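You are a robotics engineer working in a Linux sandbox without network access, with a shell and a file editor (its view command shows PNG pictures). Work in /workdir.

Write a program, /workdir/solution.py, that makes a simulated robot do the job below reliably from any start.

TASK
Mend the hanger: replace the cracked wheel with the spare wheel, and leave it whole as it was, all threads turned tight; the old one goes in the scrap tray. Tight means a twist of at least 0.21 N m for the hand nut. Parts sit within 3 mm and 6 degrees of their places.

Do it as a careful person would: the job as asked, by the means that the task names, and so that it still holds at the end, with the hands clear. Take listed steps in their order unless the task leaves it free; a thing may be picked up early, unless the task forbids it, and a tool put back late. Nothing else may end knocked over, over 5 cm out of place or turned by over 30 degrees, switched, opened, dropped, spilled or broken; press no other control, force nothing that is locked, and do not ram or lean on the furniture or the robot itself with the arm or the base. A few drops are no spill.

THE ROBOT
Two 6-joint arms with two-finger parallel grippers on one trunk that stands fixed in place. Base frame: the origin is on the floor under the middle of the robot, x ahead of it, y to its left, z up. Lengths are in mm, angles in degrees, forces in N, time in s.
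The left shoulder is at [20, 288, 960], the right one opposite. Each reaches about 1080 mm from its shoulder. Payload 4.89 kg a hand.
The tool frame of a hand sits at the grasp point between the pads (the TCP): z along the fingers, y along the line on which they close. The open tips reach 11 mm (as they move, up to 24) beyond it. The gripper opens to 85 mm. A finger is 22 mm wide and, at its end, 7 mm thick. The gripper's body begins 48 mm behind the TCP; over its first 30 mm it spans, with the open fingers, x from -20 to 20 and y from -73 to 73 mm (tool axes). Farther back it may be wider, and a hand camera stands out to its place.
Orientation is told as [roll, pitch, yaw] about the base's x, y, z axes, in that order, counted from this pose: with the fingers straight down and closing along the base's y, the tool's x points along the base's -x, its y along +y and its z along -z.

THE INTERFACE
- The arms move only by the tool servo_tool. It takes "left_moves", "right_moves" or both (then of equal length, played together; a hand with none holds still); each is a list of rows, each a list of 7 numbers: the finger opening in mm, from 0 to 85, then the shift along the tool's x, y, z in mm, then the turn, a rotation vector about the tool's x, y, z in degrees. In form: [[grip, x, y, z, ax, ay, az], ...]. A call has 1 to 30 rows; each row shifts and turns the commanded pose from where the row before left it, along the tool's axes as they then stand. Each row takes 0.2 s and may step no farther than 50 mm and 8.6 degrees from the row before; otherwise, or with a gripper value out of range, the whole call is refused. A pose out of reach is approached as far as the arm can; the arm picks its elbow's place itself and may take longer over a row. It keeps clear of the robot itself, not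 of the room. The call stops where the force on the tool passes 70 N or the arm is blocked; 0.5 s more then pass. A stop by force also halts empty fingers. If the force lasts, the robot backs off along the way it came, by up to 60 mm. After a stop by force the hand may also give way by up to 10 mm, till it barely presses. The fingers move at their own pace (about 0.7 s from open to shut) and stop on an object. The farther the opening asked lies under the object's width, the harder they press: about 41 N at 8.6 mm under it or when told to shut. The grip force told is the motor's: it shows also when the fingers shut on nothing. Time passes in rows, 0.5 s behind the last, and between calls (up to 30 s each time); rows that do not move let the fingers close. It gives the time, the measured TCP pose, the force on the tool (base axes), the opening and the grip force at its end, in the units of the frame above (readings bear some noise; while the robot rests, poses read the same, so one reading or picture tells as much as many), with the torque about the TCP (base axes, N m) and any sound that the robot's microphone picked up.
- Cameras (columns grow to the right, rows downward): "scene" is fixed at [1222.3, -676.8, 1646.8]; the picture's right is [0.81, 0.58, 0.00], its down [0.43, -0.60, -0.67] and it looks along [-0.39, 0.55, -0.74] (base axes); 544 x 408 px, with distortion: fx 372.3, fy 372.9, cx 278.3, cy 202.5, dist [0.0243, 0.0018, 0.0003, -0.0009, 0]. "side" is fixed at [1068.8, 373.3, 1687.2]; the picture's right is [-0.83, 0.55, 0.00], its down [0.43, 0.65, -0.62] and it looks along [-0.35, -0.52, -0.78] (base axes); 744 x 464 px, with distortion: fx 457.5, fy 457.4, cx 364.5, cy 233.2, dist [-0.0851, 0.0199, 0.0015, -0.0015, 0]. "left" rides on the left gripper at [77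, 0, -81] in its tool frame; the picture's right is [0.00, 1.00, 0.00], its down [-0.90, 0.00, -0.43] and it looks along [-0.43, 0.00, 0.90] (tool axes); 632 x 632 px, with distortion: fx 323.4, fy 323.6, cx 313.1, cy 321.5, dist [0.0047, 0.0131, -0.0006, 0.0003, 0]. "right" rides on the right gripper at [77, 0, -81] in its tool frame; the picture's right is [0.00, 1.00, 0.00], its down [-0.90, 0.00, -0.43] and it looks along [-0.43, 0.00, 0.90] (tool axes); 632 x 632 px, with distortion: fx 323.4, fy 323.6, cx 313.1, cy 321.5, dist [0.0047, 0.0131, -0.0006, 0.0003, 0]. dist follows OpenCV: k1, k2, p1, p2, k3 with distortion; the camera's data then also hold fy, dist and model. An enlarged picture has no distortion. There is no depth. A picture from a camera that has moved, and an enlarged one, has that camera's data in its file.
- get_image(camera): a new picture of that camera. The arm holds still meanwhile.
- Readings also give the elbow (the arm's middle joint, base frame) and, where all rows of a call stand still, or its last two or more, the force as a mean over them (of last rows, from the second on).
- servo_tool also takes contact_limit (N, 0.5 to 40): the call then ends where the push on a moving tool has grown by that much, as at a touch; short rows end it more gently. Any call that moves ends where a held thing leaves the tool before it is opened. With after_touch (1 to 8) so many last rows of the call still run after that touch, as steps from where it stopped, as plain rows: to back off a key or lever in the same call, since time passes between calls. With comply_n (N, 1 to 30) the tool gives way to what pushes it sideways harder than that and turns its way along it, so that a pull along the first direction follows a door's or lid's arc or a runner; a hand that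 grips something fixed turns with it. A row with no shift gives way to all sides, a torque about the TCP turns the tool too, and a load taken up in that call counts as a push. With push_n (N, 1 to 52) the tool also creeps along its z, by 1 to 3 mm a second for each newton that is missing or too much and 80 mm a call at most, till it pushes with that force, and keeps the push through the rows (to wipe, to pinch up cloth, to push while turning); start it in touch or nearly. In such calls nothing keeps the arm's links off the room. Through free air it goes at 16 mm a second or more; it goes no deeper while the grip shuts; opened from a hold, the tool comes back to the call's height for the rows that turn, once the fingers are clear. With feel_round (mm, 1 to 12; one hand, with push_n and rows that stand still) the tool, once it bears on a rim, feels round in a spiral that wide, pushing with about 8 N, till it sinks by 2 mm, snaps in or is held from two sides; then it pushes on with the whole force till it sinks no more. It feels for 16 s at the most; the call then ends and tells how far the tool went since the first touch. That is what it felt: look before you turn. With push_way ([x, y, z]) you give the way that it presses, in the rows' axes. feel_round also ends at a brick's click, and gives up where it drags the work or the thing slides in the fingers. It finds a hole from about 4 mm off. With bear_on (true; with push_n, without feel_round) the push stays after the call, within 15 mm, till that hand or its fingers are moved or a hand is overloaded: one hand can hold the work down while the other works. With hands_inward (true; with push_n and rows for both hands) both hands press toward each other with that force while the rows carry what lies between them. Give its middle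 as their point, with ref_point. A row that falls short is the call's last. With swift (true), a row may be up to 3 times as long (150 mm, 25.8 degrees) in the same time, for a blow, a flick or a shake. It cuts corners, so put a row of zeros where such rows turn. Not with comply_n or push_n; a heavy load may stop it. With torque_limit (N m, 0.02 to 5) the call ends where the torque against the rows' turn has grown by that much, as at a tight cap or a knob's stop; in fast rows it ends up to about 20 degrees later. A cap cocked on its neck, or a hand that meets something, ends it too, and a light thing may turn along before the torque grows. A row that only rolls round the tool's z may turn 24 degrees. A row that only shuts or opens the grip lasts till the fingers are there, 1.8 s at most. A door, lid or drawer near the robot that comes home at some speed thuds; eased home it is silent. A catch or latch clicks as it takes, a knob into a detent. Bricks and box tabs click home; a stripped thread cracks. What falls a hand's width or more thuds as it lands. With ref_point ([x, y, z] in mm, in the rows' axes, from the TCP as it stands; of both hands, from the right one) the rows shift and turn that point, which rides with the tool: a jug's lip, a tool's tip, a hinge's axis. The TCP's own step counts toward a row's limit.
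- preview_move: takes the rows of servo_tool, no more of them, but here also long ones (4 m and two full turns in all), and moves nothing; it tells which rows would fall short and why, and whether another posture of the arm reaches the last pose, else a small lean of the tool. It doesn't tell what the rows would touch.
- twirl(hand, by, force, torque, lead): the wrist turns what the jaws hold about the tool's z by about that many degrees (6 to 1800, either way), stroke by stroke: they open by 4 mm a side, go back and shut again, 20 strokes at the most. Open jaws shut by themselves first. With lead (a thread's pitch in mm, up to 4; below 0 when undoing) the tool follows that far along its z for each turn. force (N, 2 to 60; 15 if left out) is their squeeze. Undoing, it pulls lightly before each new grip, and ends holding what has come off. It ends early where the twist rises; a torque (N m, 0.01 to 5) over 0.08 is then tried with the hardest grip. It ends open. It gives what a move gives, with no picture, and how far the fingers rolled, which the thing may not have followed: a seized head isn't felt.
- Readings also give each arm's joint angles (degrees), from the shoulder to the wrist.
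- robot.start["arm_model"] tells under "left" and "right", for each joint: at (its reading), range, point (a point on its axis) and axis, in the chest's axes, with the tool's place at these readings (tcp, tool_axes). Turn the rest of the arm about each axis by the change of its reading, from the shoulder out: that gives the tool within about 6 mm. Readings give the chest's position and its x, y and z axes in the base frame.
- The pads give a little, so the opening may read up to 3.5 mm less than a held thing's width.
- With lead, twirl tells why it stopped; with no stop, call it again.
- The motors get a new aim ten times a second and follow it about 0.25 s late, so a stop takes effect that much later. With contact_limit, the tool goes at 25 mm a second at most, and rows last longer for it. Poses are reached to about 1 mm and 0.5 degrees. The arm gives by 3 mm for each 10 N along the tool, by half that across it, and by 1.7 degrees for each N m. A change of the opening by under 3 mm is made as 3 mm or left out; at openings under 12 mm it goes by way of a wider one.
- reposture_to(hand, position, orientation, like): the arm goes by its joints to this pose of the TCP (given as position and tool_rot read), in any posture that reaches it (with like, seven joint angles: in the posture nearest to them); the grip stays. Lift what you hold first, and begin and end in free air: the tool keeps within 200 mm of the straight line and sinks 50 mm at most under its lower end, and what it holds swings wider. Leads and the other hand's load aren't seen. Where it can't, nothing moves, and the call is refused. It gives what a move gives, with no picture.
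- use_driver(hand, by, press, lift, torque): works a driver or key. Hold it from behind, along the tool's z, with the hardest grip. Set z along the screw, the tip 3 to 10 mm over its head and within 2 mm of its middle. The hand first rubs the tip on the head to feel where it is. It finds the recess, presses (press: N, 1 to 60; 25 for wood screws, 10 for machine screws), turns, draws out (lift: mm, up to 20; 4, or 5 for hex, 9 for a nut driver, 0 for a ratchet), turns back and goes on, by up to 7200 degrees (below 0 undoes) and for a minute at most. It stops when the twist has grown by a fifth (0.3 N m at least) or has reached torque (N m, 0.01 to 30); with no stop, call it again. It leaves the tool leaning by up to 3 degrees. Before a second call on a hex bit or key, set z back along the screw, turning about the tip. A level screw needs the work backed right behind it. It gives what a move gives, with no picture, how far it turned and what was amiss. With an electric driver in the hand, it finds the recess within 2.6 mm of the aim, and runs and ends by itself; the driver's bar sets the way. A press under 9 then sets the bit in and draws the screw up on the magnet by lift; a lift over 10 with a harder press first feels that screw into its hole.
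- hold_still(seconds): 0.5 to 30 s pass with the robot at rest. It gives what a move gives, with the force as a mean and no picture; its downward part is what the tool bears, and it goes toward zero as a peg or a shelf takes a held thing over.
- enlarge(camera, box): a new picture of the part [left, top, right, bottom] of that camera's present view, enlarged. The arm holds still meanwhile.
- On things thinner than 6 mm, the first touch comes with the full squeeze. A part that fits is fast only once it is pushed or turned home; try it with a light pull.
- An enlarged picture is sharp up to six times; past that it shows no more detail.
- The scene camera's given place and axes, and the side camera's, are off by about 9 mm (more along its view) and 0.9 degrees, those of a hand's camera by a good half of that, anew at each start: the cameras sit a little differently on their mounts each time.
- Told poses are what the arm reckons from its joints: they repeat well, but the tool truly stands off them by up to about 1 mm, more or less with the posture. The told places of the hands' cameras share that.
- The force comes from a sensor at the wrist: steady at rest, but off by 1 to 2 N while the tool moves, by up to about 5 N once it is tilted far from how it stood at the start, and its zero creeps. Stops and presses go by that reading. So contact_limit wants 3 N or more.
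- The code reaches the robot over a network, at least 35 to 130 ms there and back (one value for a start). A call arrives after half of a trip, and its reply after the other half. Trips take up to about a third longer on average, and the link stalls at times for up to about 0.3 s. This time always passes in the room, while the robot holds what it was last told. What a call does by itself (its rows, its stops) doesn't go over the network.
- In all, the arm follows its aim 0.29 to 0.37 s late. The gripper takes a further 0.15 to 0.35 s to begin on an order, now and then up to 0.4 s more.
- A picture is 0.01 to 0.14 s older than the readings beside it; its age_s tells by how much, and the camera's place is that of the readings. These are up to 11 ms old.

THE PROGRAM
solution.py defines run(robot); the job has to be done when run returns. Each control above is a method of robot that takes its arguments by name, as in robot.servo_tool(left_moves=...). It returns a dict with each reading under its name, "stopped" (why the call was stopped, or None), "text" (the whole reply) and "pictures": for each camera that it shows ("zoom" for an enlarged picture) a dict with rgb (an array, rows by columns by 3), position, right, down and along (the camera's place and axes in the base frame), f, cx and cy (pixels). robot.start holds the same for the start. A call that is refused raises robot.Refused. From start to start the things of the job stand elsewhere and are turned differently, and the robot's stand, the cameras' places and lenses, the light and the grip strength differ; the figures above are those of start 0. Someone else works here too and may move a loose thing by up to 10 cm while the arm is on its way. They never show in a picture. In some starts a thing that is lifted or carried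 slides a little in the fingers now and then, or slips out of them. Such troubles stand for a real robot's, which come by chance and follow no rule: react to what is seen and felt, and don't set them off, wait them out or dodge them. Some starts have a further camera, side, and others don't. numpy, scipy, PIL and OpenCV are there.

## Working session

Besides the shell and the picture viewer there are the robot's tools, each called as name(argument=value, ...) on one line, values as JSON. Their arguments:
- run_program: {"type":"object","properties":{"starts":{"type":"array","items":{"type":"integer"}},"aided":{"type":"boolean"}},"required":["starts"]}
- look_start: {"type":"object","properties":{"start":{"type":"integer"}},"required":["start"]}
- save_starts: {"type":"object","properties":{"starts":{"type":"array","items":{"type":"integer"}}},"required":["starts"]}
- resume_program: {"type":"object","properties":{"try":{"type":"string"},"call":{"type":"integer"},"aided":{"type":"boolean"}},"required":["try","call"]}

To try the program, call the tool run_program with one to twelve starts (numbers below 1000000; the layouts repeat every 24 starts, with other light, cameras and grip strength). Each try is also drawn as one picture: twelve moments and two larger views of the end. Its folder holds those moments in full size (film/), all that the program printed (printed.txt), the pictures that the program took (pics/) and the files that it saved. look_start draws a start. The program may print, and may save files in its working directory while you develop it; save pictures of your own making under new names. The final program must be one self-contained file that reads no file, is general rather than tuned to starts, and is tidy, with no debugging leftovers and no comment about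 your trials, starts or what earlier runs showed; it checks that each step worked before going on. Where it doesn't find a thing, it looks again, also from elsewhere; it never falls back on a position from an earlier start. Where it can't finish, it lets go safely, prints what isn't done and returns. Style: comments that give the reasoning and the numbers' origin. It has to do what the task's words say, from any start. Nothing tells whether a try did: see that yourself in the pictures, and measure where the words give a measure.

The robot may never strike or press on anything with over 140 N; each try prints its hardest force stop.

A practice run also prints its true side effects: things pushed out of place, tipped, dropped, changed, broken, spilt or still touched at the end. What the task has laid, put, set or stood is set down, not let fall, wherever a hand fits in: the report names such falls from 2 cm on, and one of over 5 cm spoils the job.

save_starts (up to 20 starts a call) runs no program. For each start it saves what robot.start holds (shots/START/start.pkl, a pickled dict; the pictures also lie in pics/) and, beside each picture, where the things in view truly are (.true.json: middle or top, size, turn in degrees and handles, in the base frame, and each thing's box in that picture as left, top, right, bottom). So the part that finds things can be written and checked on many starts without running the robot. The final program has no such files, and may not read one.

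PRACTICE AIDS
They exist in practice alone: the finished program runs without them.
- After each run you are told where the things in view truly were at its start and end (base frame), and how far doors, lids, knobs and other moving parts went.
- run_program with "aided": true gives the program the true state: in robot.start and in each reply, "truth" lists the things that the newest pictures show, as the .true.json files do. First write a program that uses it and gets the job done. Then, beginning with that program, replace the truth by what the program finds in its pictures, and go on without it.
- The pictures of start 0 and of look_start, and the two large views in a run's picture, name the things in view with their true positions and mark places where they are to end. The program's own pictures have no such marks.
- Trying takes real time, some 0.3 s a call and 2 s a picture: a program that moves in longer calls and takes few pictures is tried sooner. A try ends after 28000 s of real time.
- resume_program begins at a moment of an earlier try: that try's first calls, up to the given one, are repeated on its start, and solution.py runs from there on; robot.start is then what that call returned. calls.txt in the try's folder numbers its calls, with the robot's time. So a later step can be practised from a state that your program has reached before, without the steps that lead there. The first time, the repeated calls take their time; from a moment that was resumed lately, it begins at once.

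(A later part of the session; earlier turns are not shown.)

```bash
cd /workdir; cat > lg <<'E'
#!/bin/bash
grep -v -e twist -e candidate -e '^[0-9.]* \[(' -e 'cal view' -e blue -e ' leaflet' -e 'as much as was asked' runs/$1/log.txt | sed -e 's/stopped in row/row/; s/np.float64//g' | tr -d "'," | cut -c1-${2:-170}
E
chmod +x lg; ./lg 014_start6 200 | grep -v -e 'confirm hanger 0.[789]' -e plan -e gripped | tail -n +3 | head -90; echo; ./lg 014_start1 200 | grep -v 'confirm hanger 0.[789]' | grep -A12 'side plate$' | head -30;  ./lg 014_start11 200 | grep -v 'confirm hanger 0.[789]'| tail -n +3 | head -24
```

```text
4.1    text [head pan tilt: [-12.4 38.6]]
7.1    text [head pan tilt: [-12.4 38.6]]
8.9    text [head pan tilt: [-12.4 38.6]]
10.6    text [head pan tilt: [-12.4 38.6]]
12.4    text [head pan tilt: [-12.4 38.6]]
12.4 hanger 872.0 [0.62 0.22 0.11] [840.6 -232.4 860.1]
17.9    text [head pan tilt: [-12.4 38.6]]
19.7    text [head pan tilt: [-12.4 38.6]]
24.1    text [head pan tilt: [-12.4 38.6]]
25.2    text [head pan tilt: [-12.4 38.6]]
28.1    text [head pan tilt: [-12.4 38.6]]
29.0    text [head pan tilt: [-12.4 38.6]]
31.9    text [head pan tilt: [-12.4 38.6]]
33.0    text [head pan tilt: [-12.4 38.6]]
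35.6    text [head pan tilt: [-12.4 38.6]]
36.5    text [head pan tilt: [-12.4 38.6]]
40.3    text [head pan tilt: [-12.4 38.6]]
41.4    text [head pan tilt: [-12.4 38.6]]
41.4 close only -89.04
41.4 calibrated 0.79 [837.1 -230.9 861.2] -89.37 [1.0 -4.4 3.6] [-0.1 -0.2 -0.3] (TRUE [837.5 -230.4] -89.0)
41.4 found scrap tray [809.9 -56.8 861.2]
41.4 found spare wheel [930.6 -186.0 861.2]
41.4 ===== loosen the nuts
50.6    text [head pan tilt: [-12.4 38.6]]
50.6 hold [762.2 -230.5 892.0] [-12.7 -35.0 0.0] 68.28
55.0    text [head pan tilt: [-12.4 38.6]]
57.3    text [head pan tilt: [-12.4 38.6]]
58.1    text [head pan tilt: [-12.4 38.6]]
59.0    text [head pan tilt: [-12.4 38.6]]
59.9    text [head pan tilt: [-12.4 38.6]]
61.0    text [head pan tilt: [-12.4 38.6]]
63.5    text [head pan tilt: [-12.4 38.6]]
63.5 held [-0.2 -0.4 -1.4]
65.2    text [head pan tilt: [-12.4 38.6]]
66.5    text [head pan tilt: [-12.4 38.6]]
68.3    text [head pan tilt: [-12.4 38.6]]
69.3    text [head pan tilt: [-12.4 38.6]]
71.2    text [head pan tilt: [-12.4 38.6]]
72.0    text [head pan tilt: [-12.4 38.6]]
72.9    text [head pan tilt: [-12.4 38.6]]
73.8    text [head pan tilt: [-12.4 38.6]]
74.7    text [head pan tilt: [-12.4 38.6]]
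76.7    text [head pan tilt: [-12.4 38.6]]
78.9    text [head pan tilt: [-12.4 38.6]]
80.4    text [head pan tilt: [-12.4 38.6]]
81.5    text [head pan tilt: [-12.4 38.6]]
82.9    text [head pan tilt: [-12.4 38.6]]
83.9    text [head pan tilt: [-12.4 38.6]]
85.8    text [head pan tilt: [-12.4 38.6]]
86.7    text [head pan tilt: [-12.4 38.6]]
87.6    text [head pan tilt: [-12.4 38.6]]
88.4    text [head pan tilt: [-12.4 38.6]]
89.3    text [head pan tilt: [-12.4 38.6]]
91.3    text [head pan tilt: [-12.4 38.6]]
93.6    text [head pan tilt: [-12.4 38.6]]
95.2    text [head pan tilt: [-12.4 38.6]]
96.3    text [head pan tilt: [-12.4 38.6]]
97.6    text [head pan tilt: [-12.4 38.6]]
99.3    text [head pan tilt: [-12.4 38.6]]
103.6    text [head pan tilt: [-12.4 38.6]]
103.6 ===== take off the hand nut
106.4    text [head pan tilt: [-12.4 38.6]]
107.5    text [head pan tilt: [-12.4 38.6]]
109.4    text [head pan tilt: [-12.4 38.6]]
110.2    text [head pan tilt: [-12.4 38.6]]
114.6    text [head pan tilt: [-12.4 38.6]]
117.0    text [head pan tilt: [-12.4 38.6]]
121.3    text [head pan tilt: [-12.4 38.6]]
123.8    text [head pan tilt: [-12.4 38.6]]
128.1    text [head pan tilt: [-12.4 38.6]]
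130.6    text [head pan tilt: [-12.4 38.6]]
134.8    text [head pan tilt: [-12.4 38.6]]
137.3    text [head pan tilt: [-12.4 38.6]]
141.6    text [head pan tilt: [-12.4 38.6]]
144.1    text [head pan tilt: [-12.4 38.6]]
148.6    text [head pan tilt: [-12.4 38.6]]
151.0    text [head pan tilt: [-12.4 38.6]]
155.5    text [head pan tilt: [-12.4 38.6]]
158.0    text [head pan tilt: [-12.4 38.6]]
162.3    text [head pan tilt: [-12.4 38.6]]
164.9    text [head pan tilt: [-12.4 38.6]]
169.1    text [head pan tilt: [-12.4 38.6]]
171.6    text [head pan tilt: [-12.4 38.6]]
176.1    text [head pan tilt: [-12.4 38.6]]
178.6    text [head pan tilt: [-12.4 38.6]]
183.5    text [head pan tilt: [-12.4 38.6]]
185.9    text [head pan tilt: [-12.4 38.6]]
190.2    text [head pan tilt: [-12.4 38.6]]
192.7    text [head pan tilt: [-12.4 38.6]]
193.8    text [head pan tilt: [-12.4 38.6]]

365.2 ===== take off the side plate
365.2 plan side plate -1.7 [-98.2 0.0 0.0]
367.6    text [hardest press of base trunk or arm so far: 77 N stops so far: 1]
368.8    text [hardest press of base trunk or arm so far: 77 N stops so far: 1]
371.2    text [hardest press of base trunk or arm so far: 77 N stops so far: 1]
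372.1    text [hardest press of base trunk or arm so far: 77 N stops so far: 1]
373.1    text [hardest press of base trunk or arm so far: 77 N stops so far: 1]
374.1    text [hardest press of base trunk or arm so far: 77 N stops so far: 1]
375.1    text [hardest press of base trunk or arm so far: 77 N stops so far: 1]
376.9    text [hardest press of base trunk or arm so far: 77 N stops so far: 1]
376.9 gripped side plate 30.0 35.6 [-0.3 0.4 0.6]
378.9    text [hardest press of base trunk or arm so far: 77 N stops so far: 1]
380.9    text [hardest press of base trunk or arm so far: 77 N stops so far: 1]
39.2 close only -81.5
39.2 calibrated 0.84 [870.7 -93.1 860.5] -81.53 [1.8 3.2 -10.1] [0.3 0.3 0.0] (TRUE [871.2 -93.3] -82.0)
39.2 found scrap tray [888.2 112.1 860.5]
39.2 found spare wheel [764.7 110.9 860.5]
39.2 ===== loosen the nuts
50.3 hold [797.0 -102.8 891.3] [-5.2 -35.0 0.0] 122.14
62.0 held [0.1 -0.3 -0.0]
101.8 ===== take off the hand nut
200.3 pull 0.3
200.3 gripped hand nut 30.0 35.4 [-0.2 -0.7 -0.6]
204.8 in hand hand nut 0.88 [-0.2 -0.0 -0.0] 0.7 [774.0 -167.7 938.6] (TRUE hand nut [774.0 -168.0 947.0] 1)
214.3 lowered hand nut -0.1 [0.4 -0.7 -0.1] [0.0 -0.5 1.3]
218.3 ===== take off the hand nut
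312.9 pull 1.2
312.9 gripped hand nut 30.0 32.4 [0.1 -0.3 -0.3]
314.3 MISHAP the hand cant get to where the hand nut goes
315.6 MISHAP the hand cant get to where the hand nut goes
317.1 MISHAP the hand cant get to where the hand nut goes
318.7 MISHAP the hand cant get to where the hand nut goes
320.4 MISHAP the hand cant get to where the hand nut goes
```

```bash
cd /workdir && cat src/0_head.py src/1_shapes.py
```

```text
"""Mend the door hanger: swap its cracked wheel for the spare.

The hanger lies on its back. Each of its two studs carries a wheel, a bush and a collar; a side
plate and two hand nuts go over both. The right hand does the work and the looking. The left
one presses the loose frame to the bench while nuts are broken free and made tight.

Things are found by fitting their known shapes to the hand camera's pictures, afresh before
each grasp and each setting down. Grips are checked by their width, seats by their height and
nuts by their twist.
"""
import math
from contextlib import suppress
from dataclasses import dataclass

import cv2
import numpy as np
from scipy import ndimage
from scipy.spatial import cKDTree
from scipy.spatial.transform import Rotation

UP = np.array([0.0, 0.0, 1.0])


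# ---------------------------------------------------------------- geometry

def turn(vector):
    """Rotation matrix of a rotation vector in degrees."""
    return Rotation.from_rotvec(np.array(vector, float), degrees=True).as_matrix()


def bearing(vector):
    return math.degrees(math.atan2(vector[1], vector[0]))


def wrap(angle, period=360.0):
    return (angle + period / 2) % period - period / 2


def norm(vectors):
    return np.linalg.norm(vectors, axis=-1)


class Pose:
    """A place p and axes R (as columns). Calling it maps own points to the parent frame."""

    def __init__(self, p=(0, 0, 0), R=None):
        self.p = np.array(p, float)
        self.R = np.eye(3) if R is None else R

    def __call__(self, points):
        return np.asarray(points, float) @ self.R.T + self.p

    def __mul__(self, other):
        return Pose(self(other.p), self.R @ other.R)

    def inverse(self):
        return Pose(-self.p @ self.R, self.R.T)

    def moved(self, shift):
        return Pose(self.p + shift, self.R)

    def at_height(self, z):
        return Pose([self.p[0], self.p[1], z], self.R)

    @property
    def yaw(self):
        return bearing(self.R[:, 0])

    @property
    def tilt(self):
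        return math.degrees(math.acos(np.clip(self.R[2, 2], -1, 1)))


def flat(p, yaw=0.0):
    return Pose(p, turn([0, 0, yaw]))


def raised(points, z):
    return np.c_[points, np.full(len(points), z)]


class Prism:
    """A convex, anticlockwise polygon drawn out from z0 to z1: all shapes are made of these."""

    def __init__(self, corners, z0, z1, colour=None):
        self.corners, self.z0, self.z1 = np.array(corners, float), z0, z1
        self.colour = colour        # without one it shows no outline of its own
        self.vertices = np.r_[raised(self.corners, z0), raised(self.corners, z1)]
        sides = np.roll(self.corners, -1, 0) - self.corners
        self.along = raised(sides / norm(sides)[:, None], 0)
        counts = np.ceil(norm(sides) / 3).astype(int)
        self.rim_side = np.repeat(np.arange(len(sides)), counts)
        share = np.concatenate([(np.arange(n) + 0.5) / n for n in counts])
        self.rim = self.corners[self.rim_side] + share[:, None] * sides[self.rim_side]
        walls = np.cross(self.along, UP)
        self.planes = np.r_[walls, [UP, -UP]]
        self.levels = np.r_[(walls[:, :2] * self.corners).sum(1), z1, -z0]

    def outline(self, eye):
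        """Points and tangents of the edges between faces turned to and from the eye."""
        *facing, top_seen, foot_seen = self.planes @ eye > self.levels
        facing, points, tangents = np.array(facing), [], []
        for z, seen in ((self.z1, top_seen), (self.z0, foot_seen)):
            keep = facing[self.rim_side] != seen
            points.append(raised(self.rim[keep], z))
            tangents.append(self.along[self.rim_side[keep]])
        corners = self.corners[facing != np.roll(facing, 1)]
        for z in np.arange(self.z0 + 1.5, self.z1, 3.0):
            points.append(raised(corners, z))
            tangents.append(np.tile(UP, (len(corners), 1)))
        return np.concatenate(points), np.concatenate(tangents)

    def hides(self, points, eye, grow):
        """Which sight lines from the points to the eye pass through the grown prism."""
        outside = points @ self.planes.T - self.levels - grow
        rate = (eye - points) @ self.planes.T + 1e-9
        crossing = -outside / rate
        enters = np.where(rate < 0, crossing, 0).max(1).clip(0, None)
        leaves = np.where(rate > 0, crossing, 1).min(1)
        return enters < leaves

    def gap(self, points):
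        """How far points lie outside (exact before a face, a little short at a corner)."""
        return (points @ self.planes.T - self.levels).max(1)


def disc(diameter, z0, z1, colour=None, x=0.0):
    count = 48 if diameter > 15 else 24
    angles = np.arange(count) * 2 * math.pi / count
    radius = diameter / 2 / math.cos(math.pi / count)
    return Prism(np.c_[x + radius * np.cos(angles), radius * np.sin(angles)], z0, z1, colour)


def box(x0, x1, y0, y1, z0, z1, colour=None):
    y0, y1 = sorted((y0, y1))
    return Prism([(x0, y0), (x1, y0), (x1, y1), (x0, y1)], z0, z1, colour)


def rounded_square(width, radius):
    quarter = np.radians([0, 30, 60, 90])
    corner = (width / 2 - radius) * (1 + 1j) + radius * np.exp(1j * quarter)
    corners = np.concatenate([corner * 1j ** k for k in range(4)])
    return np.c_[corners.real, corners.imag]


@dataclass(eq=False)
class Kind:
    """A sort of thing. Its origin is the middle of its foot, z up."""
    name: str
    solids: list
    period: float = 0.0         # the turn after which it looks the same; 0 if it is round
    height: float = 0.0
    width: float = 0.0          # between the pads
    hold: float = 0.0           # height of the finger tips over its foot in a grip
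    seat: float = 0.0           # height of its foot over the bench when it is mounted

    @property
    def radius(self):
        return max(norm(solid.corners).max() for solid in self.solids)


def wheel_kind(name, colour):
    solids = [disc(58, 0.5, 3, colour), disc(46, 3, 15), disc(58, 15, 17.5, colour)]
    return Kind(name, solids, height=18, width=58, hold=1.8, seat=8)


# Sizes in mm, measured on the parts. The discs end where their chamfers begin, because
# that is where their outlines lie when seen from above. In a grip the finger tips stay
# nearly 2 mm over whatever the part rests on.
STUDS = (-45.0, 45.0)           # along the frame's x; its stem points along its -y
STUD_TOP = 65.0
WHEEL = wheel_kind("spare wheel", "white")
CRACKED = wheel_kind("cracked wheel", "brown")
BUSH = Kind("bush", [disc(18, 1, 18.5, "bronze"), disc(30, 18.5, 25.5, "bronze")],
            height=26, width=30, hold=19.6, seat=8)
COLLAR = Kind("collar", [disc(22, 0.5, 8.5, "black")], height=9, width=22, hold=1.8, seat=34)
PLATE = Kind("side plate", [box(-64, 64, -15, 15, 0.3, 7.7, "steel")], period=180,
             height=8, width=30, hold=1.5, seat=43)
NUT = Kind("hand nut", [disc(16, 0, 5.6, "black"), disc(30.2, 5.6, 16.4, "black")],
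           height=17, width=30, hold=4, seat=51)
FRAME = Kind("hanger", [
    Prism([(-72, 18), (-72, -18), (-24, -30), (24, -30), (72, -18), (72, 18)], 0, 5, "steel"),
    Prism([(-24.07, -29), (-20, -85), (20, -85), (24.07, -29)], 0, 5, "steel"),
    *(disc(10, 9, 49.5, "steel", x) for x in STUDS),
    *(disc(8, 49.5, 63.7, "steel", x) for x in STUDS)], period=360, height=5)
TRAY = Kind("scrap tray", [Prism(rounded_square(102.5, 8), 1.5, 27.5, "red")],
            period=90, height=28)
TRAY_FLOOR = 4.0


def assembled(parts):
    """The frame and the parts on it as one shape."""
    solids = [Prism(solid.corners + [part.stud, 0], solid.z0 + part.kind.seat,
                    solid.z1 + part.kind.seat, solid.colour)
              for part in parts for solid in part.kind.solids]
    return Kind(FRAME.name, FRAME.solids + solids, FRAME.period, height=STUD_TOP)


@dataclass(eq=False)
class Body:
    kind: Kind
    pose: Pose = None
    stud: float = None          # where along the frame's x it is mounted, if it is

    def outline(self, eye):
        """Own points and tangents of the edges seen from the eye, and whose solid each is."""
        eye = self.pose.inverse()(eye)
        pieces = [solid.outline(eye) for solid in self.kind.solids]
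        points, tangents = (np.concatenate(column) for column in zip(*pieces))
        owners = np.repeat(np.arange(len(pieces)), [len(piece[0]) for piece in pieces])
        for k, solid in enumerate(self.kind.solids):
            covered = (solid.gap(points) < 0.05) | solid.hides(points, eye, -0.15)
            keep = np.where(owners == k, solid.colour is not None, ~covered)
            points, tangents, owners = points[keep], tangents[keep], owners[keep]
        return points, tangents, owners

    def hides(self, points, eye):
        inward = self.pose.inverse()
        points, eye = inward(points), inward(eye)
        return np.any([solid.hides(points, eye, 1.0) for solid in self.kind.solids], 0)

    def gap(self, points):
        points = self.pose.inverse()(points)
        return np.min([solid.gap(points) for solid in self.kind.solids], 0)

    def surface(self):
        """Points round the upper edges and down the sides: what a hand could meet."""
        return self.pose(np.concatenate([raised(solid.rim[::2], z) for solid in self.kind.solids
                                         for z in np.arange(solid.z1, solid.z0, -20)]))

    @property
    def lowest(self):
        return min(self.pose(solid.vertices)[:, 2].min() for solid in self.kind.solids)

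    @property
    def middle(self):
        return self.pose([0, 0, self.kind.height / 2])


def tip_reach(opening):
    """How far the finger tips stand beyond the TCP: they swing forward as they close."""
    return float(np.interp(opening, [0, 22, 30, 40, 58, 70, 85],
                           [23.8, 23.8, 23.2, 22.1, 19.1, 15.9, 10.8]))


def hand_kind(opening):
    """The gripper's body, pads, fingers and knuckles in the tool frame."""
    half, tip = opening / 2, tip_reach(opening)
    solids = [box(-20, 20, -span, span, back, front) for span, back, front in
              ((63 + 0.12 * opening, -80, -56), (52 + 0.25 * opening, -56, -42))]
    for side in (-1, 1):
        solids += [box(-11, 11, side * half, side * (half + 7.5), tip - 38, tip),
                   box(-8, 8, side * (half + 7), side * (half + 14.5), tip - 42, tip - 8),
                   box(-20, 20, side * (half + 1), side * (half + 32), -50, tip - 41)]
    return Kind("hand", solids)


WRIST = Kind("wrist and camera", [disc(84, -290, -78), box(40, 102, -22, 22, -125, -74)])
```

```bash
cd /workdir && cat src/2_vision.py
```

```text
# ---------------------------------------------------------------- seeing

# Ranges of lightness and of red over blue, as logarithms of their ratio to the bench's wood.
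# They are wide because a part may lie in the arm's shadow or mirror the lamp.
COLOURS = {"black": ((-9, -0.3), (-9, -0.12)), "steel": ((-1.0, 9), (-9, -0.14)),
           "white": ((-0.5, 9), (-9, -0.1)), "brown": ((-9, 0.2), (-0.12, 0.4)),
           "bronze": ((-9, 9), (0.12, 9)), "red": ((-9, 0.3), (0.3, 9))}


class Mount:
    """How the hand camera truly sits, relative to its told pose."""

    def __init__(self):
        self.error = Pose()


class View:
    """A picture, free of distortion, with the camera's pose."""

    def __init__(self, picture, mount, hand):
        self.mount = mount
        self.focus = np.array([picture["f"], picture.get("fy", picture["f"])], float)
        self.middle = np.array([picture["cx"], picture["cy"]], float)
        axes = np.column_stack([picture[key] for key in ("right", "down", "along")])
        self.told = Pose(picture["position"], Rotation.from_matrix(axes).as_matrix())
        rgb = np.ascontiguousarray(picture["rgb"], np.uint8)
        self.size = np.array(rgb.shape[1::-1])
        if picture.get("dist") is not None:
            lens = np.r_[np.c_[np.diag(self.focus), self.middle], [UP]]
            maps = cv2.initUndistortRectifyMap(lens, np.array(picture["dist"], float), None,
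                                               lens, tuple(self.size.tolist()), cv2.CV_32FC1)
            rgb = cv2.remap(rgb, *maps, cv2.INTER_CUBIC, borderMode=cv2.BORDER_REPLICATE)
        self.rgb = rgb  #dev
        self.open = np.ones(rgb.shape[:2], np.uint8)        # where the hand isn't in the way
        for solid in hand.kind.solids:
            corners = self.project(hand.pose(solid.vertices))
            cv2.fillConvexPoly(self.open, cv2.convexHull(np.int32(corners)), 0)
        self.open = cv2.erode(self.open, np.ones((9, 9)), borderValue=0)
        # In logarithms, exposure and colour cast only add constants. The channels are
        # lightness, red over green, green over blue; the 12 keeps grain down in the dark.
        mix = np.float32([[1 / 3, 1 / 3, 1 / 3], [1, -1, 0], [0, 1, -1]])
        tone = np.log(cv2.GaussianBlur(np.float32(rgb), (0, 0), 0.8) + 12) @ mix.T
        self.tone = tone - wood_tone(tone[::4, ::4][self.open[::4, ::4] > 0])

    @property
    def camera(self):
        return self.told * self.mount.error

    def project(self, points):
        local = self.camera.inverse()(points)
        return self.middle + self.focus * local[..., :2] / np.maximum(local[..., 2:], 1.0)

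    def scale(self, point):
        """Pixels per mm at a point."""
        return self.focus[0] / max(self.camera.inverse()(point)[2], 1.0)

    def sample(self, pixels):
        """Tones at a 2-D array of pixels."""
        return cv2.remap(self.tone, np.float32(pixels), None, cv2.INTER_LINEAR,
                         borderMode=cv2.BORDER_REPLICATE)

    def tones(self, grid):
        """The picture laid on a 2-D array of points."""
        return self.sample(self.project(grid))

    def sees(self, points, bodies=()):
        """Which points are in the picture and hidden neither by the hand nor by the bodies."""
        pixels = np.clip(self.project(points), 0, self.size - 1).astype(int)
        seen = self.open[pixels[..., 1], pixels[..., 0]] > 0
        for body in bodies:
            seen[seen] = ~body.hides(points[seen], self.camera.p)
        return seen

    def edges(self, body, others):
        """A body's visible outline: its own points and their normals in the picture."""
        points, tangents, _ = body.outline(self.camera.p)
        seen = self.sees(body.pose(points), [other for other in others if other is not body])
        points, tangents = points[seen], tangents[seen]
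        along = self.project(body.pose(points + 0.1 * tangents)) - self.project(body.pose(points))
        along /= norm(along)[:, None] + 1e-12
        return points, np.c_[along[:, 1], -along[:, 0]]


def wood_tone(tones):
    """The bench's tone: the commonest one that is warmer than grey and less so than bronze."""
    warm = tones[(np.abs(tones[:, 1:] - [0.24, 0.26]) < [0.13, 0.18]).all(1)]
    if len(warm) < 50:
        return np.float32([np.median(tones[:, 0]), 0.2, 0.24])
    warmth = warm[:, 1] + warm[:, 2]
    return np.median(warm[warmth >= np.percentile(warmth, 30)], 0)


def coloured(tones, colour):
    (darkest, lightest), (coldest, warmest) = COLOURS[colour]
    light, warmth = tones[..., 0], tones[..., 1] + tones[..., 2]
    return (light > darkest) & (light < lightest) & (warmth > coldest) & (warmth < warmest)


def wooden(tones):
    """Bare bench, in light or shade: half-way to the hue of grey things is the limit."""
    return (np.abs(tones[..., 1:]) < [0.08, 0.11]).all(-1)


def contrast(step):
    """Size of a step in tone. Colour counts double: shadows mostly change the lightness."""
    return norm(step * np.float32([1, 2, 2]))


def nearest_edges(view, pixels, normals, reach):
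    """Offset along each normal to the likeliest edge, and how far that edge is trusted."""
    steps = np.arange(-math.ceil(reach) - 2, math.ceil(reach) + 3)
    lines = pixels[:, None] + steps[None, :, None] * normals[:, None]
    aside = np.c_[normals[:, 1], -normals[:, 0]][:, None]
    profile = sum(view.sample(lines + k * aside) for k in (-1.5, 0, 1.5)) / 3
    strength = contrast(profile[:, 2:] - profile[:, :-2])
    before, here, after = strength[:, :-2], strength[:, 1:-1], strength[:, 2:]
    liking = (here >= before) * (here > after) * np.sqrt(here)
    liking *= np.exp(-0.7 * (steps[2:-2] / reach) ** 2)
    best = np.arange(len(pixels)), liking.argmax(1)
    bend = np.minimum(before[best] - 2 * here[best] + after[best], -1e-6)
    offset = steps[2:-2][best[1]] + np.clip(0.5 * (before[best] - after[best]) / bend, -1, 1)
    return offset, (liking[best] > 0) * np.clip((here[best] - 0.03) / 0.12, 0, 1)


ON_BENCH = (0, 1, 5)            # freedoms, as indices into shift x, y, z and turn x, y, z
UPRIGHT = (0, 1, 2, 5)
BETWEEN_PADS = (0, 2, 4)
ANY_WAY = (0, 1, 2, 3, 4, 5)


def fit(views, body, others, freedoms=ON_BENCH, axes=np.eye(3), reaches=(3, 2, 1, 0.6), mount=None):
    """Shift a body (and the camera's mount) till its outline lies on edges in the pictures.

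    Each round looks for edges within a shorter reach (mm). Returns the share of the
    visible outline that ends on an edge.
    """
    def apply(change, pose, error):
        full = np.zeros(6)
        full[list(freedoms)] = change[:len(freedoms)]
        body.pose = Pose(pose.p + axes @ full[:3], turn(axes @ full[3:]) @ pose.R)
        if mount:
            mount.error = error * Pose(change[-6:-3], turn(change[-3:]))

    def misses(marks):
        return np.concatenate([((view.project(body.pose(points)) - goals) * across).sum(1)
                               for view, points, goals, across in marks])

    count = len(freedoms) + (6 if mount else 0)
    for reach in reaches:
        marks, trust, slack = [], [], []
        for view in views:
            points, normals = view.edges(body, others)
            if len(points):
                scale = view.scale(body.middle)
                pixels, span = view.project(body.pose(points)), max(reach * scale, 2.0)
                offset, weight = nearest_edges(view, pixels, normals, span)
                marks.append((view, points, pixels + offset[:, None] * normals, normals / scale))
                trust.append(weight)
                slack.append(np.full(len(points), span / scale))
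        if sum(map(len, trust)) < 16:
            return 0.0
        trust, slack = np.concatenate(trust), np.concatenate(slack)
        state = body.pose, mount and mount.error
        start, slopes = misses(marks), []
        for nudge in 0.01 * np.eye(count):
            apply(nudge, *state)
            slopes.append((misses(marks) - start) / 0.01)
        slopes, miss = np.array(slopes).T, start
        for softness in (1.0, 0.5, 0.3, 0.25, 0.25):      # stray edges count less and less
            weighted = slopes.T * trust / (1 + (miss / (softness * slack)) ** 2) * (reach / slack)
            change = -np.linalg.solve(weighted @ slopes + 0.02 * np.eye(count), weighted @ start)
            miss = start + slopes @ change
        apply(change, *state)
    return float(np.mean((np.abs(miss) < 0.6 * slack) & (trust > 0.15)))


def level_grid(centre, half, step):
    """A square of points on the level of its centre; the first index runs along x."""
    offsets = np.arange(-half, half + step, step)
    x, y = np.meshgrid(offsets, offsets, indexing="ij")
    return np.dstack([x, y, 0 * x]) + np.asarray(centre, float)


def edge_maps(tones):
    """For eight directions, where an edge runs that way within one cell (0 to 1)."""
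    by_x, by_y = np.gradient(tones, axis=(0, 1))
    slopes = [contrast(math.cos(angle) * by_x + math.sin(angle) * by_y)
              for angle in np.arange(8) * math.pi / 8]
    return [cv2.dilate(np.clip((slopes[k - 4] - slopes[k]) / 0.08, 0, 1), np.ones((3, 3)))
            for k in range(8)]


def search(view, kind, pose, half, count=3, step=2.0):
    """The likeliest places for a thing, as (score, pose), best first.

    The given pose is shifted by up to half each way and turned about the vertical. The score
    is the share of its outline that lies on edges, times the share that has its colour.
    """
    body = Body(kind, pose)
    points, tangents, owners = body.outline(body.middle + 1e4 * UP)
    centres = np.array([solid.vertices.mean(0) for solid in kind.solids])
    inward = (centres[owners] - points) @ pose.R.T * [1, 1, 0]
    points, tangents = points @ pose.R.T, tangents @ pose.R.T
    inner = points + 3 * inward / (norm(inward)[:, None] + 1e-6)
    margin = math.ceil(norm(points[:, :2]).max() / step) + 2
    grid = level_grid(pose.p, half + margin * step, step)
    size = len(grid) - 2 * margin

    marks, levels, paints = [], {}, {}
    for k in np.linspace(0, len(points) - 1, min(len(points), 80)).astype(int):
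        z, colour = 3 * round(points[k, 2] / 3), kind.solids[owners[k]].colour
        if z not in levels:         # each height gets its own map, so parallax drops out
            tones, seen = view.tones(grid + z * UP), view.sees(grid + z * UP)
            levels[z] = tones, seen, [edges * seen for edges in edge_maps(tones)]
        tones, seen, edges = levels[z]
        if (z, colour) not in paints:
            paints[z, colour] = np.float32(coloured(tones, colour) & seen)
        marks.append((k, edges, paints[z, colour]))

    def shifted(image, offset):
        i, j = margin + np.round(offset[:2] / step).astype(int)
        return image[i:i + size, j:j + size]

    period = kind.period if abs(pose.R[2, 2]) > 0.99 else 360
    best, best_yaw = np.zeros((2, size, size), np.float32)
    for yaw in np.arange(0, max(period, 1), math.degrees(2.5 / margin)):
        spin = turn([0, 0, yaw])
        on_edge, in_colour = np.zeros((2, size, size), np.float32)
        for k, edges, paint in marks:
            on_edge += shifted(edges[round((bearing(tangents[k]) + yaw) / 22.5) % 8],
                               spin @ points[k])
            in_colour += shifted(paint, spin @ inner[k])
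        score = on_edge * in_colour / len(marks) ** 2
        best_yaw[score > best] = yaw
        best = np.maximum(best, score)
    # Clutter and print have edges everywhere, but no bare bench around them.
    bare = ndimage.uniform_filter(np.float32(wooden(view.tones(grid))), 2 * margin + 12)
    best *= np.interp(shifted(bare, np.zeros(2)), [0, 0.35], [0.5, 1])
    found = []
    for _ in range(count):
        i, j = np.unravel_index(best.argmax(), best.shape)
        place = Pose(grid[i + margin, j + margin], turn([0, 0, best_yaw[i, j]]) @ pose.R)
        found.append((float(best[i, j]), place))
        cv2.circle(best, (int(j), int(i)), margin // 2, 0, -1)
    return found


def bench_level(views, centre):
    """The height at which neighbouring pictures agree best. Faint grain counts like print."""
    def agreement(z):
        grid = level_grid([*centre, z], 240, 4)
        maps = []
        for view in views:
            light = view.tones(grid)[..., 0]
            detail = ndimage.gaussian_filter(light, 0.8) - ndimage.gaussian_filter(light, 3)
            maps.append(np.tanh(detail / 0.02) * view.sees(grid))
        # The camera's mount may be twisted by a degree or two: that is a cell along x.
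        return max(sum((np.roll(one, slip, 0) * other).sum() for one, other in zip(maps, maps[1:]))
                   for slip in (-1, 0, 1))

    rough = max(np.arange(650.0, 1050, 8), key=agreement)
    return max(rough + np.arange(-7, 8), key=agreement)


def leaflet_points(views, centre):
    """Points on the tall leaflet, an A3 board that faces the robot and leans back by 27 degrees.

    It is found by the two edges that meet in its lower corner on the centre's side: white
    within, darker without. Where nothing fits that, there are no points.
    """
    grid = level_grid(centre, 480, 5)[50:-50]
    away = np.where(grid[..., 1:2] > centre[1], 1, -1)
    best, points = 0.4, np.empty((0, 3))
    for yaw in range(-9, 10, 3):
        axes = turn([0, 0, yaw]) @ turn([0, 27, 0])
        along, up = away * axes[:, 1], axes[:, 2]
        marks = [(k * up, along) for k in range(20, 300, 36)]
        marks += [(k * along, up) for k in range(15, 100, 25)]
        hits, looks = np.zeros((2, *grid.shape[:2]))
        for view in views:
            for offset, inward in marks:
                within, without = (view.tones(grid + offset + k * inward) for k in (5, -5))
                seen = view.sees(grid + offset)
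                step = np.clip((within - without) @ np.float32([1, -1, -1]) / 0.3, 0, 1)
                hits += seen * step * coloured(within, "white")
                looks += seen
        score = hits / np.maximum(looks, 1.5 * len(marks))
        at = np.unravel_index(score.argmax(), score.shape)
        if score[at] > best:
            best = score[at]
            points = np.array([grid[at] + a * along[at] + b * up
                               for a in range(0, 421, 20) for b in range(0, 301, 10)])
    note("leaflet", best, points[:1])  #dev
    return points
```

```bash
cd /workdir && cat src/3_motion.py src/4_bench.py
```

```text
# ---------------------------------------------------------------- moving

FINGERS_DOWN = np.diag([-1.0, 1.0, -1.0])
SHOULDER = np.array([60.0, -420.0, 960.0])      # where the right arm's first axes meet
YAWS = (-175, 40)       # within these the camera stays on the robot's side or on the left


class Mishap(Exception):
    """A step went wrong. It may be tried again."""


class Failure(Exception):
    """The job can't be finished."""


def hand_axes(yaw, pitch=0.0, roll=0.0):
    return Rotation.from_euler("xyz", [roll, pitch, yaw], degrees=True).as_matrix() @ FINGERS_DOWN


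def hand_angles(pose):
    """Yaw, pitch and roll, with the yaw's jump put where the hand never turns."""
    roll, pitch, yaw = Rotation.from_matrix(pose.R @ FINGERS_DOWN).as_euler("xyz", degrees=True)
    return np.array([wrap(yaw + 60) - 60, pitch, roll])


def spare_reach(side, pose):
    """By how many mm the arm could stretch farther at a pose; below 0 it can't take it.

    From the arm's model: upper arm and forearm are 817 long together, in a plane 134 beside
    the wrist's middle. That lies 100 beyond the forearm and 242 behind the TCP. The last
    joint turns 175 degrees each way.
    """
    mirror = np.array([1, 1 if side == "right" else -1, 1])
    back, _, along = pose.R.T * mirror
    wrist = pose.p * mirror - 242 * along - SHOULDER
    swing = math.atan2(wrist[1], wrist[0]) - math.asin(min(134 / norm(wrist[:2]), 1))
    aside = np.array([-math.sin(swing), math.cos(swing), 0])
    link = np.cross(along, aside) / norm(np.cross(along, aside))
    if link @ back > math.cos(math.radians(10)) or not YAWS[0] <= hand_angles(pose)[0] <= YAWS[1]:
        return -1.0
    return 817 - norm(wrist - 100 * link - 134 * aside)


def way(start, goal, step):
    """Poses along the straight line, each within the 8.6 degrees that a row may turn."""
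    first, last = hand_angles(start), hand_angles(goal)
    count = max(1, math.ceil(norm(goal.p - start.p) / step), math.ceil(abs(last - first).sum() / 8.4))
    return [Pose(start.p + share * (goal.p - start.p), hand_axes(*first + share * (last - first)))
            for share in np.linspace(0, 1, count + 1)]


def drawn_in(pose):
    """The pose, pulled toward the right shoulder as far as the arm's length demands."""
    inward = (SHOULDER - pose.p) * [1, 1, 0]
    nearer = (pose.moved(inward * pull / norm(inward)) for pull in range(0, 200, 3))
    return next((one for one in nearer if spare_reach("right", one) > 4), pose)


class Hand:
    def __init__(self, robot, side, readings):
        self.robot, self.side, self.readings = robot, side, readings
        self.opening = min(self.read("width"), 85.0)

    def read(self, name):
        return self.readings[f"{self.side}_{name}"]

    @property
    def pose(self):
        return Pose(self.read("position"), hand_axes(*self.read("tool_rot")[::-1]))

    @property
    def yaw(self):
        return hand_angles(self.pose)[0]

    def call(self, control, **arguments):
        try:
            reply = getattr(self.robot, control)(**arguments)
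        except self.robot.Refused as refusal:
            raise Mishap(f"a call was refused ({refusal})") from refusal
        self.readings.update(reply)
        odd = [l for l in reply["text"].split("\n") if not l.startswith(("t:", "left_", "right_", "chest", "stopped", "picture", "right joints allow", "left joints allow", "truth"))]  #dev
        if odd and control == "servo_tool": note("   text", odd)  #dev
        if reply.get("stopped"): note("   stop", self.side, self.read("position"), self.read("force"), self.read("torque"), reply["stopped"][:150])  #dev
        return reply

    def row(self, shift=(0, 0, 0), spin=(0, 0, 0)):
        return [float(value) for value in (self.opening, *shift, *spin)]

    def run(self, rows, **limits):
        """Play rows. Tells whether one of the given limits ended them; other stops are mishaps."""
        for k in range(0, len(rows), 30):
            moves = {f"{self.side}_moves": rows[k:k + 30]}
            stopped = self.call("servo_tool", **moves, **limits)["stopped"]
            if stopped and (not limits or "left the tool" in stopped):
                raise Mishap(stopped)
            if stopped:
                return True
        return False

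    def move(self, goal, step=40.0, **limits):
        return self.follow(way(self.pose, goal, step), **limits)

    def follow(self, poses, **limits):
        steps = [one.inverse() * other for one, other in zip(poses, poses[1:])]
        return self.run([self.row(one.p, Rotation.from_matrix(one.R).as_rotvec(degrees=True))
                         for one in steps], **limits)

    def settle(self, goal):
        """A move ends about 1 mm off; correcting it by the readings leaves about 0.3."""
        for _ in range(4):
            miss = goal.inverse() * self.pose
            if norm(miss.p[:2]) < 0.3 and Rotation.from_matrix(miss.R).magnitude() < 0.007:
                return
            self.move(goal)

    def set_opening(self, opening):
        self.opening = opening
        self.run([self.row(), self.row()])

    def rest(self):
        """Force and torque as means at rest, where they are steady."""
        self.call("hold_still", seconds=0.5)
        return np.array(self.read("force")), np.array(self.read("torque"))

    def holds(self, kind):
        """The pads give up to 3.5 mm; on nothing the fingers would stand 10 mm narrower."""
        return -4.5 < self.read("width") - kind.width < 2.5

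    def roll_rows(self, angle, rate, pitch=0.0):
        """Rows that turn clockwise (seen from the wrist) and follow a thread of that pitch."""
        count = max(1, math.ceil(abs(angle) / rate))
        return [self.row([0, 0, pitch * angle / 360 / count], [0, 0, angle / count])] * count


class Camera:
    """The camera on a hand."""

    def __init__(self, hand):
        self.hand, self.mount = hand, Mount()
        self.first, self.first_pose = self.picture(), hand.pose

    def view(self, picture):
        return View(picture, self.mount, Body(hand_kind(self.hand.read("width")), self.hand.pose))

    def picture(self):
        side = self.hand.side
        return self.view(self.hand.call("get_image", camera=side)["pictures"][side])

    def close_up(self, point, radius):
        """An enlarged picture of what lies within a radius of a point."""
        point = (self.first_pose * self.hand.pose.inverse())(point)
        size = self.first.size - 1
        half = np.clip(radius * self.first.scale(point), size.min() / 12, size.min() / 2)
        centre = np.clip(self.first.project(point), half, size - half)
        corners = [int(value) for value in (*centre - half, *centre + half)]
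        reply = self.hand.call("enlarge", camera=self.hand.side, box=corners)
        return self.view(reply["pictures"]["zoom"])


# ---------------------------------------------------------------- the bench and what is on it

CARRY = 78.0            # a carried part's foot passes 10 mm over the mounted nuts
ASTRIDE = 14.0          # this far open, the left fingers stand beside the stem's 9 mm hole


def turned(pose, kind):
    """All poses in which a thing looks as it does in this one."""
    return [pose * flat([0, 0, 0], yaw) for yaw in np.arange(0, 360, kind.period or 10)]


def grip_on(kind, pitch):
    """The hand's pose in a part's own axes. A leaning pad meets it near its lowest corner."""
    axes = hand_axes(0, pitch)
    corner = np.array([-11 * np.sign(pitch), 0, tip_reach(kind.width)])
    on_axis = corner * [min(abs(pitch) / 40, 0.65), 1, 1]
    return Pose(-axes @ on_axis, axes).at_height(kind.hold - (axes @ corner)[2])


def clearance(pose, shape, points):
    """The hand's least distance from those points that stand higher than its finger tips."""
    hand = Body(shape, pose)
    points = points[(points[:, 2] > hand.lowest) & (norm(points - pose([0, 0, -100])) < 200)]
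    if not len(points):
        return 100.0
    return min(hand.gap(points).min(), Body(WRIST, pose).gap(points).min())


class Bench:
    """What is known to stand where, and where that leaves room for hands and parts."""

    def __init__(self):
        self.level = None
        self.parts = [Body(PLATE, stud=0.0), Body(CRACKED, stud=STUDS[0]), Body(WHEEL, stud=STUDS[1]),
                      *(Body(kind, stud=x) for kind in (BUSH, COLLAR, NUT) for x in STUDS)]
        self.hanger = Body(assembled(self.parts))
        self.tray = Body(TRAY)
        self.leaflet = self.clutter = self.helper = np.empty((0, 3))
        self.grid = self.room = None

    def part(self, kind, stud=None):
        return next(part for part in self.parts if part.kind is kind and stud in (None, part.stud))

    def seat(self, kind, stud):
        return self.hanger.pose * Pose([stud, 0, kind.seat])

    def pose_of(self, part):
        return part.pose if part.stud is None else self.seat(part.kind, part.stud)

    def mount(self, part, stud):
        """Note that a part now sits on a stud, or with None that it has come off."""
        part.pose, part.stud = self.pose_of(part), stud
        self.hanger.kind = assembled([part for part in self.parts if part.stud is not None])

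    def bodies(self, *but):
        return [body for body in (self.hanger, self.tray, *self.parts)
                if body.pose and body.stud is None and body not in but]

    def obstacles(self, but=None):
        mounted = assembled([part for part in self.parts if part.stud is not None and part is not but])
        bodies = [Body(mounted, self.hanger.pose), *self.bodies(self.hanger, but)]
        return np.concatenate([self.leaflet, self.helper,
                               *(body.surface() for body in bodies if body.pose)])

    def chart(self, views, held=None):
        """Map the bare bench. Whatever else is there counts as clutter of unknown height."""
        step = 3.0
        self.grid = level_grid(self.hanger.pose.p, 420, step)
        bare = np.any([wooden(view.tones(self.grid)) & view.sees(self.grid) for view in views], 0)
        bare = ndimage.median_filter(bare, 3)
        # The floor can look like wood, but the bench surely reaches as far as what stands on it.
        feet = np.concatenate([body.surface() for body in self.bodies(held)])[:, :2]
        span = np.r_[feet, self.leaflet[:1, :2]]
        within = ((self.grid[..., :2] > span.min(0)) & (self.grid[..., :2] < span.max(0) + [90, 0]))
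        self.room = ndimage.distance_transform_edt(bare & within.all(-1)) * step
        strange = self.grid[::2, ::2][(~bare & within[..., 0])[::2, ::2]]
        for body in self.bodies(held):
            shadow = cv2.convexHull(np.float32(body.surface()[:, :2]))[:, 0]
            strange = strange[Prism(shadow, 0, 2 * self.level).gap(strange) > 12]
        self.clutter = np.concatenate([strange + height * UP for height in (20, 50, 85)])

    def choose(self, side, opening, options, lift, but=None):
        """Of (cost, pose) pairs the best by room and reach, as (score, pose); lift is how far
        the hand has to rise from there."""
        shape, known, best = hand_kind(opening), self.obstacles(but), (-math.inf, None)
        clutter = self.clutter[norm(self.clutter - options[0][1].p) < 170]
        for cost, pose in sorted(options, key=lambda option: option[0]):
            reach = min(spare_reach(side, pose), spare_reach(side, pose.moved(lift * UP)))
            score = 0.4 * min(reach - 15, 0) - cost
            if reach < 0 or score <= best[0]:
                continue
            room = min(clearance(pose, shape, known), Body(WRIST, pose).lowest - self.level,
                       clearance(pose.moved(lift * UP), shape, known))
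            score += min(room - 10, 0) + 0.25 * min(clearance(pose, shape, clutter) - 10, 0)
            if room > 0.5 and score > best[0]:
                best = score, pose
        return best

    def hand_at(self, part, place, grip, opening):
        """The best hand pose for a part that is, or is to be, at a place."""
        poses = [pose * grip for pose in turned(place, part.kind)]
        # Half-way round its range the hand needs the least turning from one step to the next.
        options = [(abs(hand_angles(pose)[0] + 50) / 60, pose) for pose in poses]
        return self.choose("right", opening, options, self.level + CARRY - place.p[2], part)

    def swing(self, nut):
        """The widest range of yaws through which the hand can turn on a nut."""
        centre = (self.pose_of(nut) * grip_on(NUT, 0)).p
        shape, known = hand_kind(NUT.width + 10), self.obstacles(nut)
        yaws = np.arange(YAWS[0], YAWS[1], 4)
        free = [spare_reach("right", pose.moved(16 * UP)) > 0 and
                min(clearance(pose.moved(z * UP), shape, known) for z in (0, 27)) > 5
                for pose in (Pose(centre, hand_axes(yaw)) for yaw in yaws)]
        runs = [yaws[run] for run in ndimage.find_objects(ndimage.label(free)[0])]
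        widest = max(runs, key=len, default=[])
        if len(widest) < 8:
            raise Mishap("there is no room to turn a nut")
        return widest[0], widest[-1]

    def stem_hold(self):
        """The left hand's pose on the frame's stem: leaning back toward its own shoulder, so
        that both arms have room."""
        stem, options = self.hanger.pose([0, -70, FRAME.height]), []
        ahead = bearing(stem - SHOULDER * [1, -1, 1])
        studs = cKDTree([self.seat(NUT, x).p[:2] for x in STUDS])
        for extra in range(-20, 31, 5):
            for pitch in (-30, -35):
                axes = hand_axes(ahead + extra, pitch)
                pose = Pose(stem - axes @ [11, 0, tip_reach(ASTRIDE)], axes)
                apart = studs.query(pose([[-20, -65, -70], [-20, 65, -70]])[:, :2])[0].min()
                options.append((abs(extra) / 10 - min(apart, 85) / 2, pose))
        pose = self.choose("left", ASTRIDE, options, 15)[1]
        if pose is None:
            raise Mishap("the left hand can't get at the frame")
        return pose

    def free_spot(self, part):
        """A place on the bare bench near the hanger, with room for the fingers all round."""
        bodies = self.bodies(part)
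        if part.kind is NUT and self.part(PLATE).stud is not None:
            bodies.append(Body(PLATE, self.free_spot(self.part(PLATE))))    # it needs most room
        things = cKDTree(np.concatenate([body.surface()[:, :2] for body in bodies]))
        room = np.minimum(self.room + 8, things.query(self.grid[..., :2])[0]) - part.kind.width / 2
        cost = norm(self.grid - self.hanger.pose.p) / 25
        cost += np.maximum(norm((self.grid - SHOULDER)[..., :2]) - 860, 0)  # an upright hand's reach
        tall = cKDTree(np.r_[self.leaflet, self.clutter][:, :2])        # the hand spans 73 each way
        cost += np.maximum(80 - tall.query(self.grid[..., :2], distance_upper_bound=80)[0], 0) / 4
        best, cells = (-math.inf, 0, None), np.indices(room.shape)
        for yaw in range(0, 180, 15) if part.kind is PLATE else [0]:
            along = turn([0, 0, yaw])[:2, 0, None, None] * (part.kind.radius - part.kind.width / 2) / 3
            least = np.min([ndimage.map_coordinates(room, cells + share * along, order=0)
                            for share in np.linspace(-1, 1, 7)], 0)
            score = np.minimum(least, 30) - cost - 100 * (least < 16)
            at = np.unravel_index(score.argmax(), score.shape)
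            if score[at] > best[0]:
                best = score[at], least[at], flat(self.grid[at], yaw)
        if best[1] < 16:
            raise Mishap(f"there is no room to put the {part.kind.name} down")
        return best[2]
```

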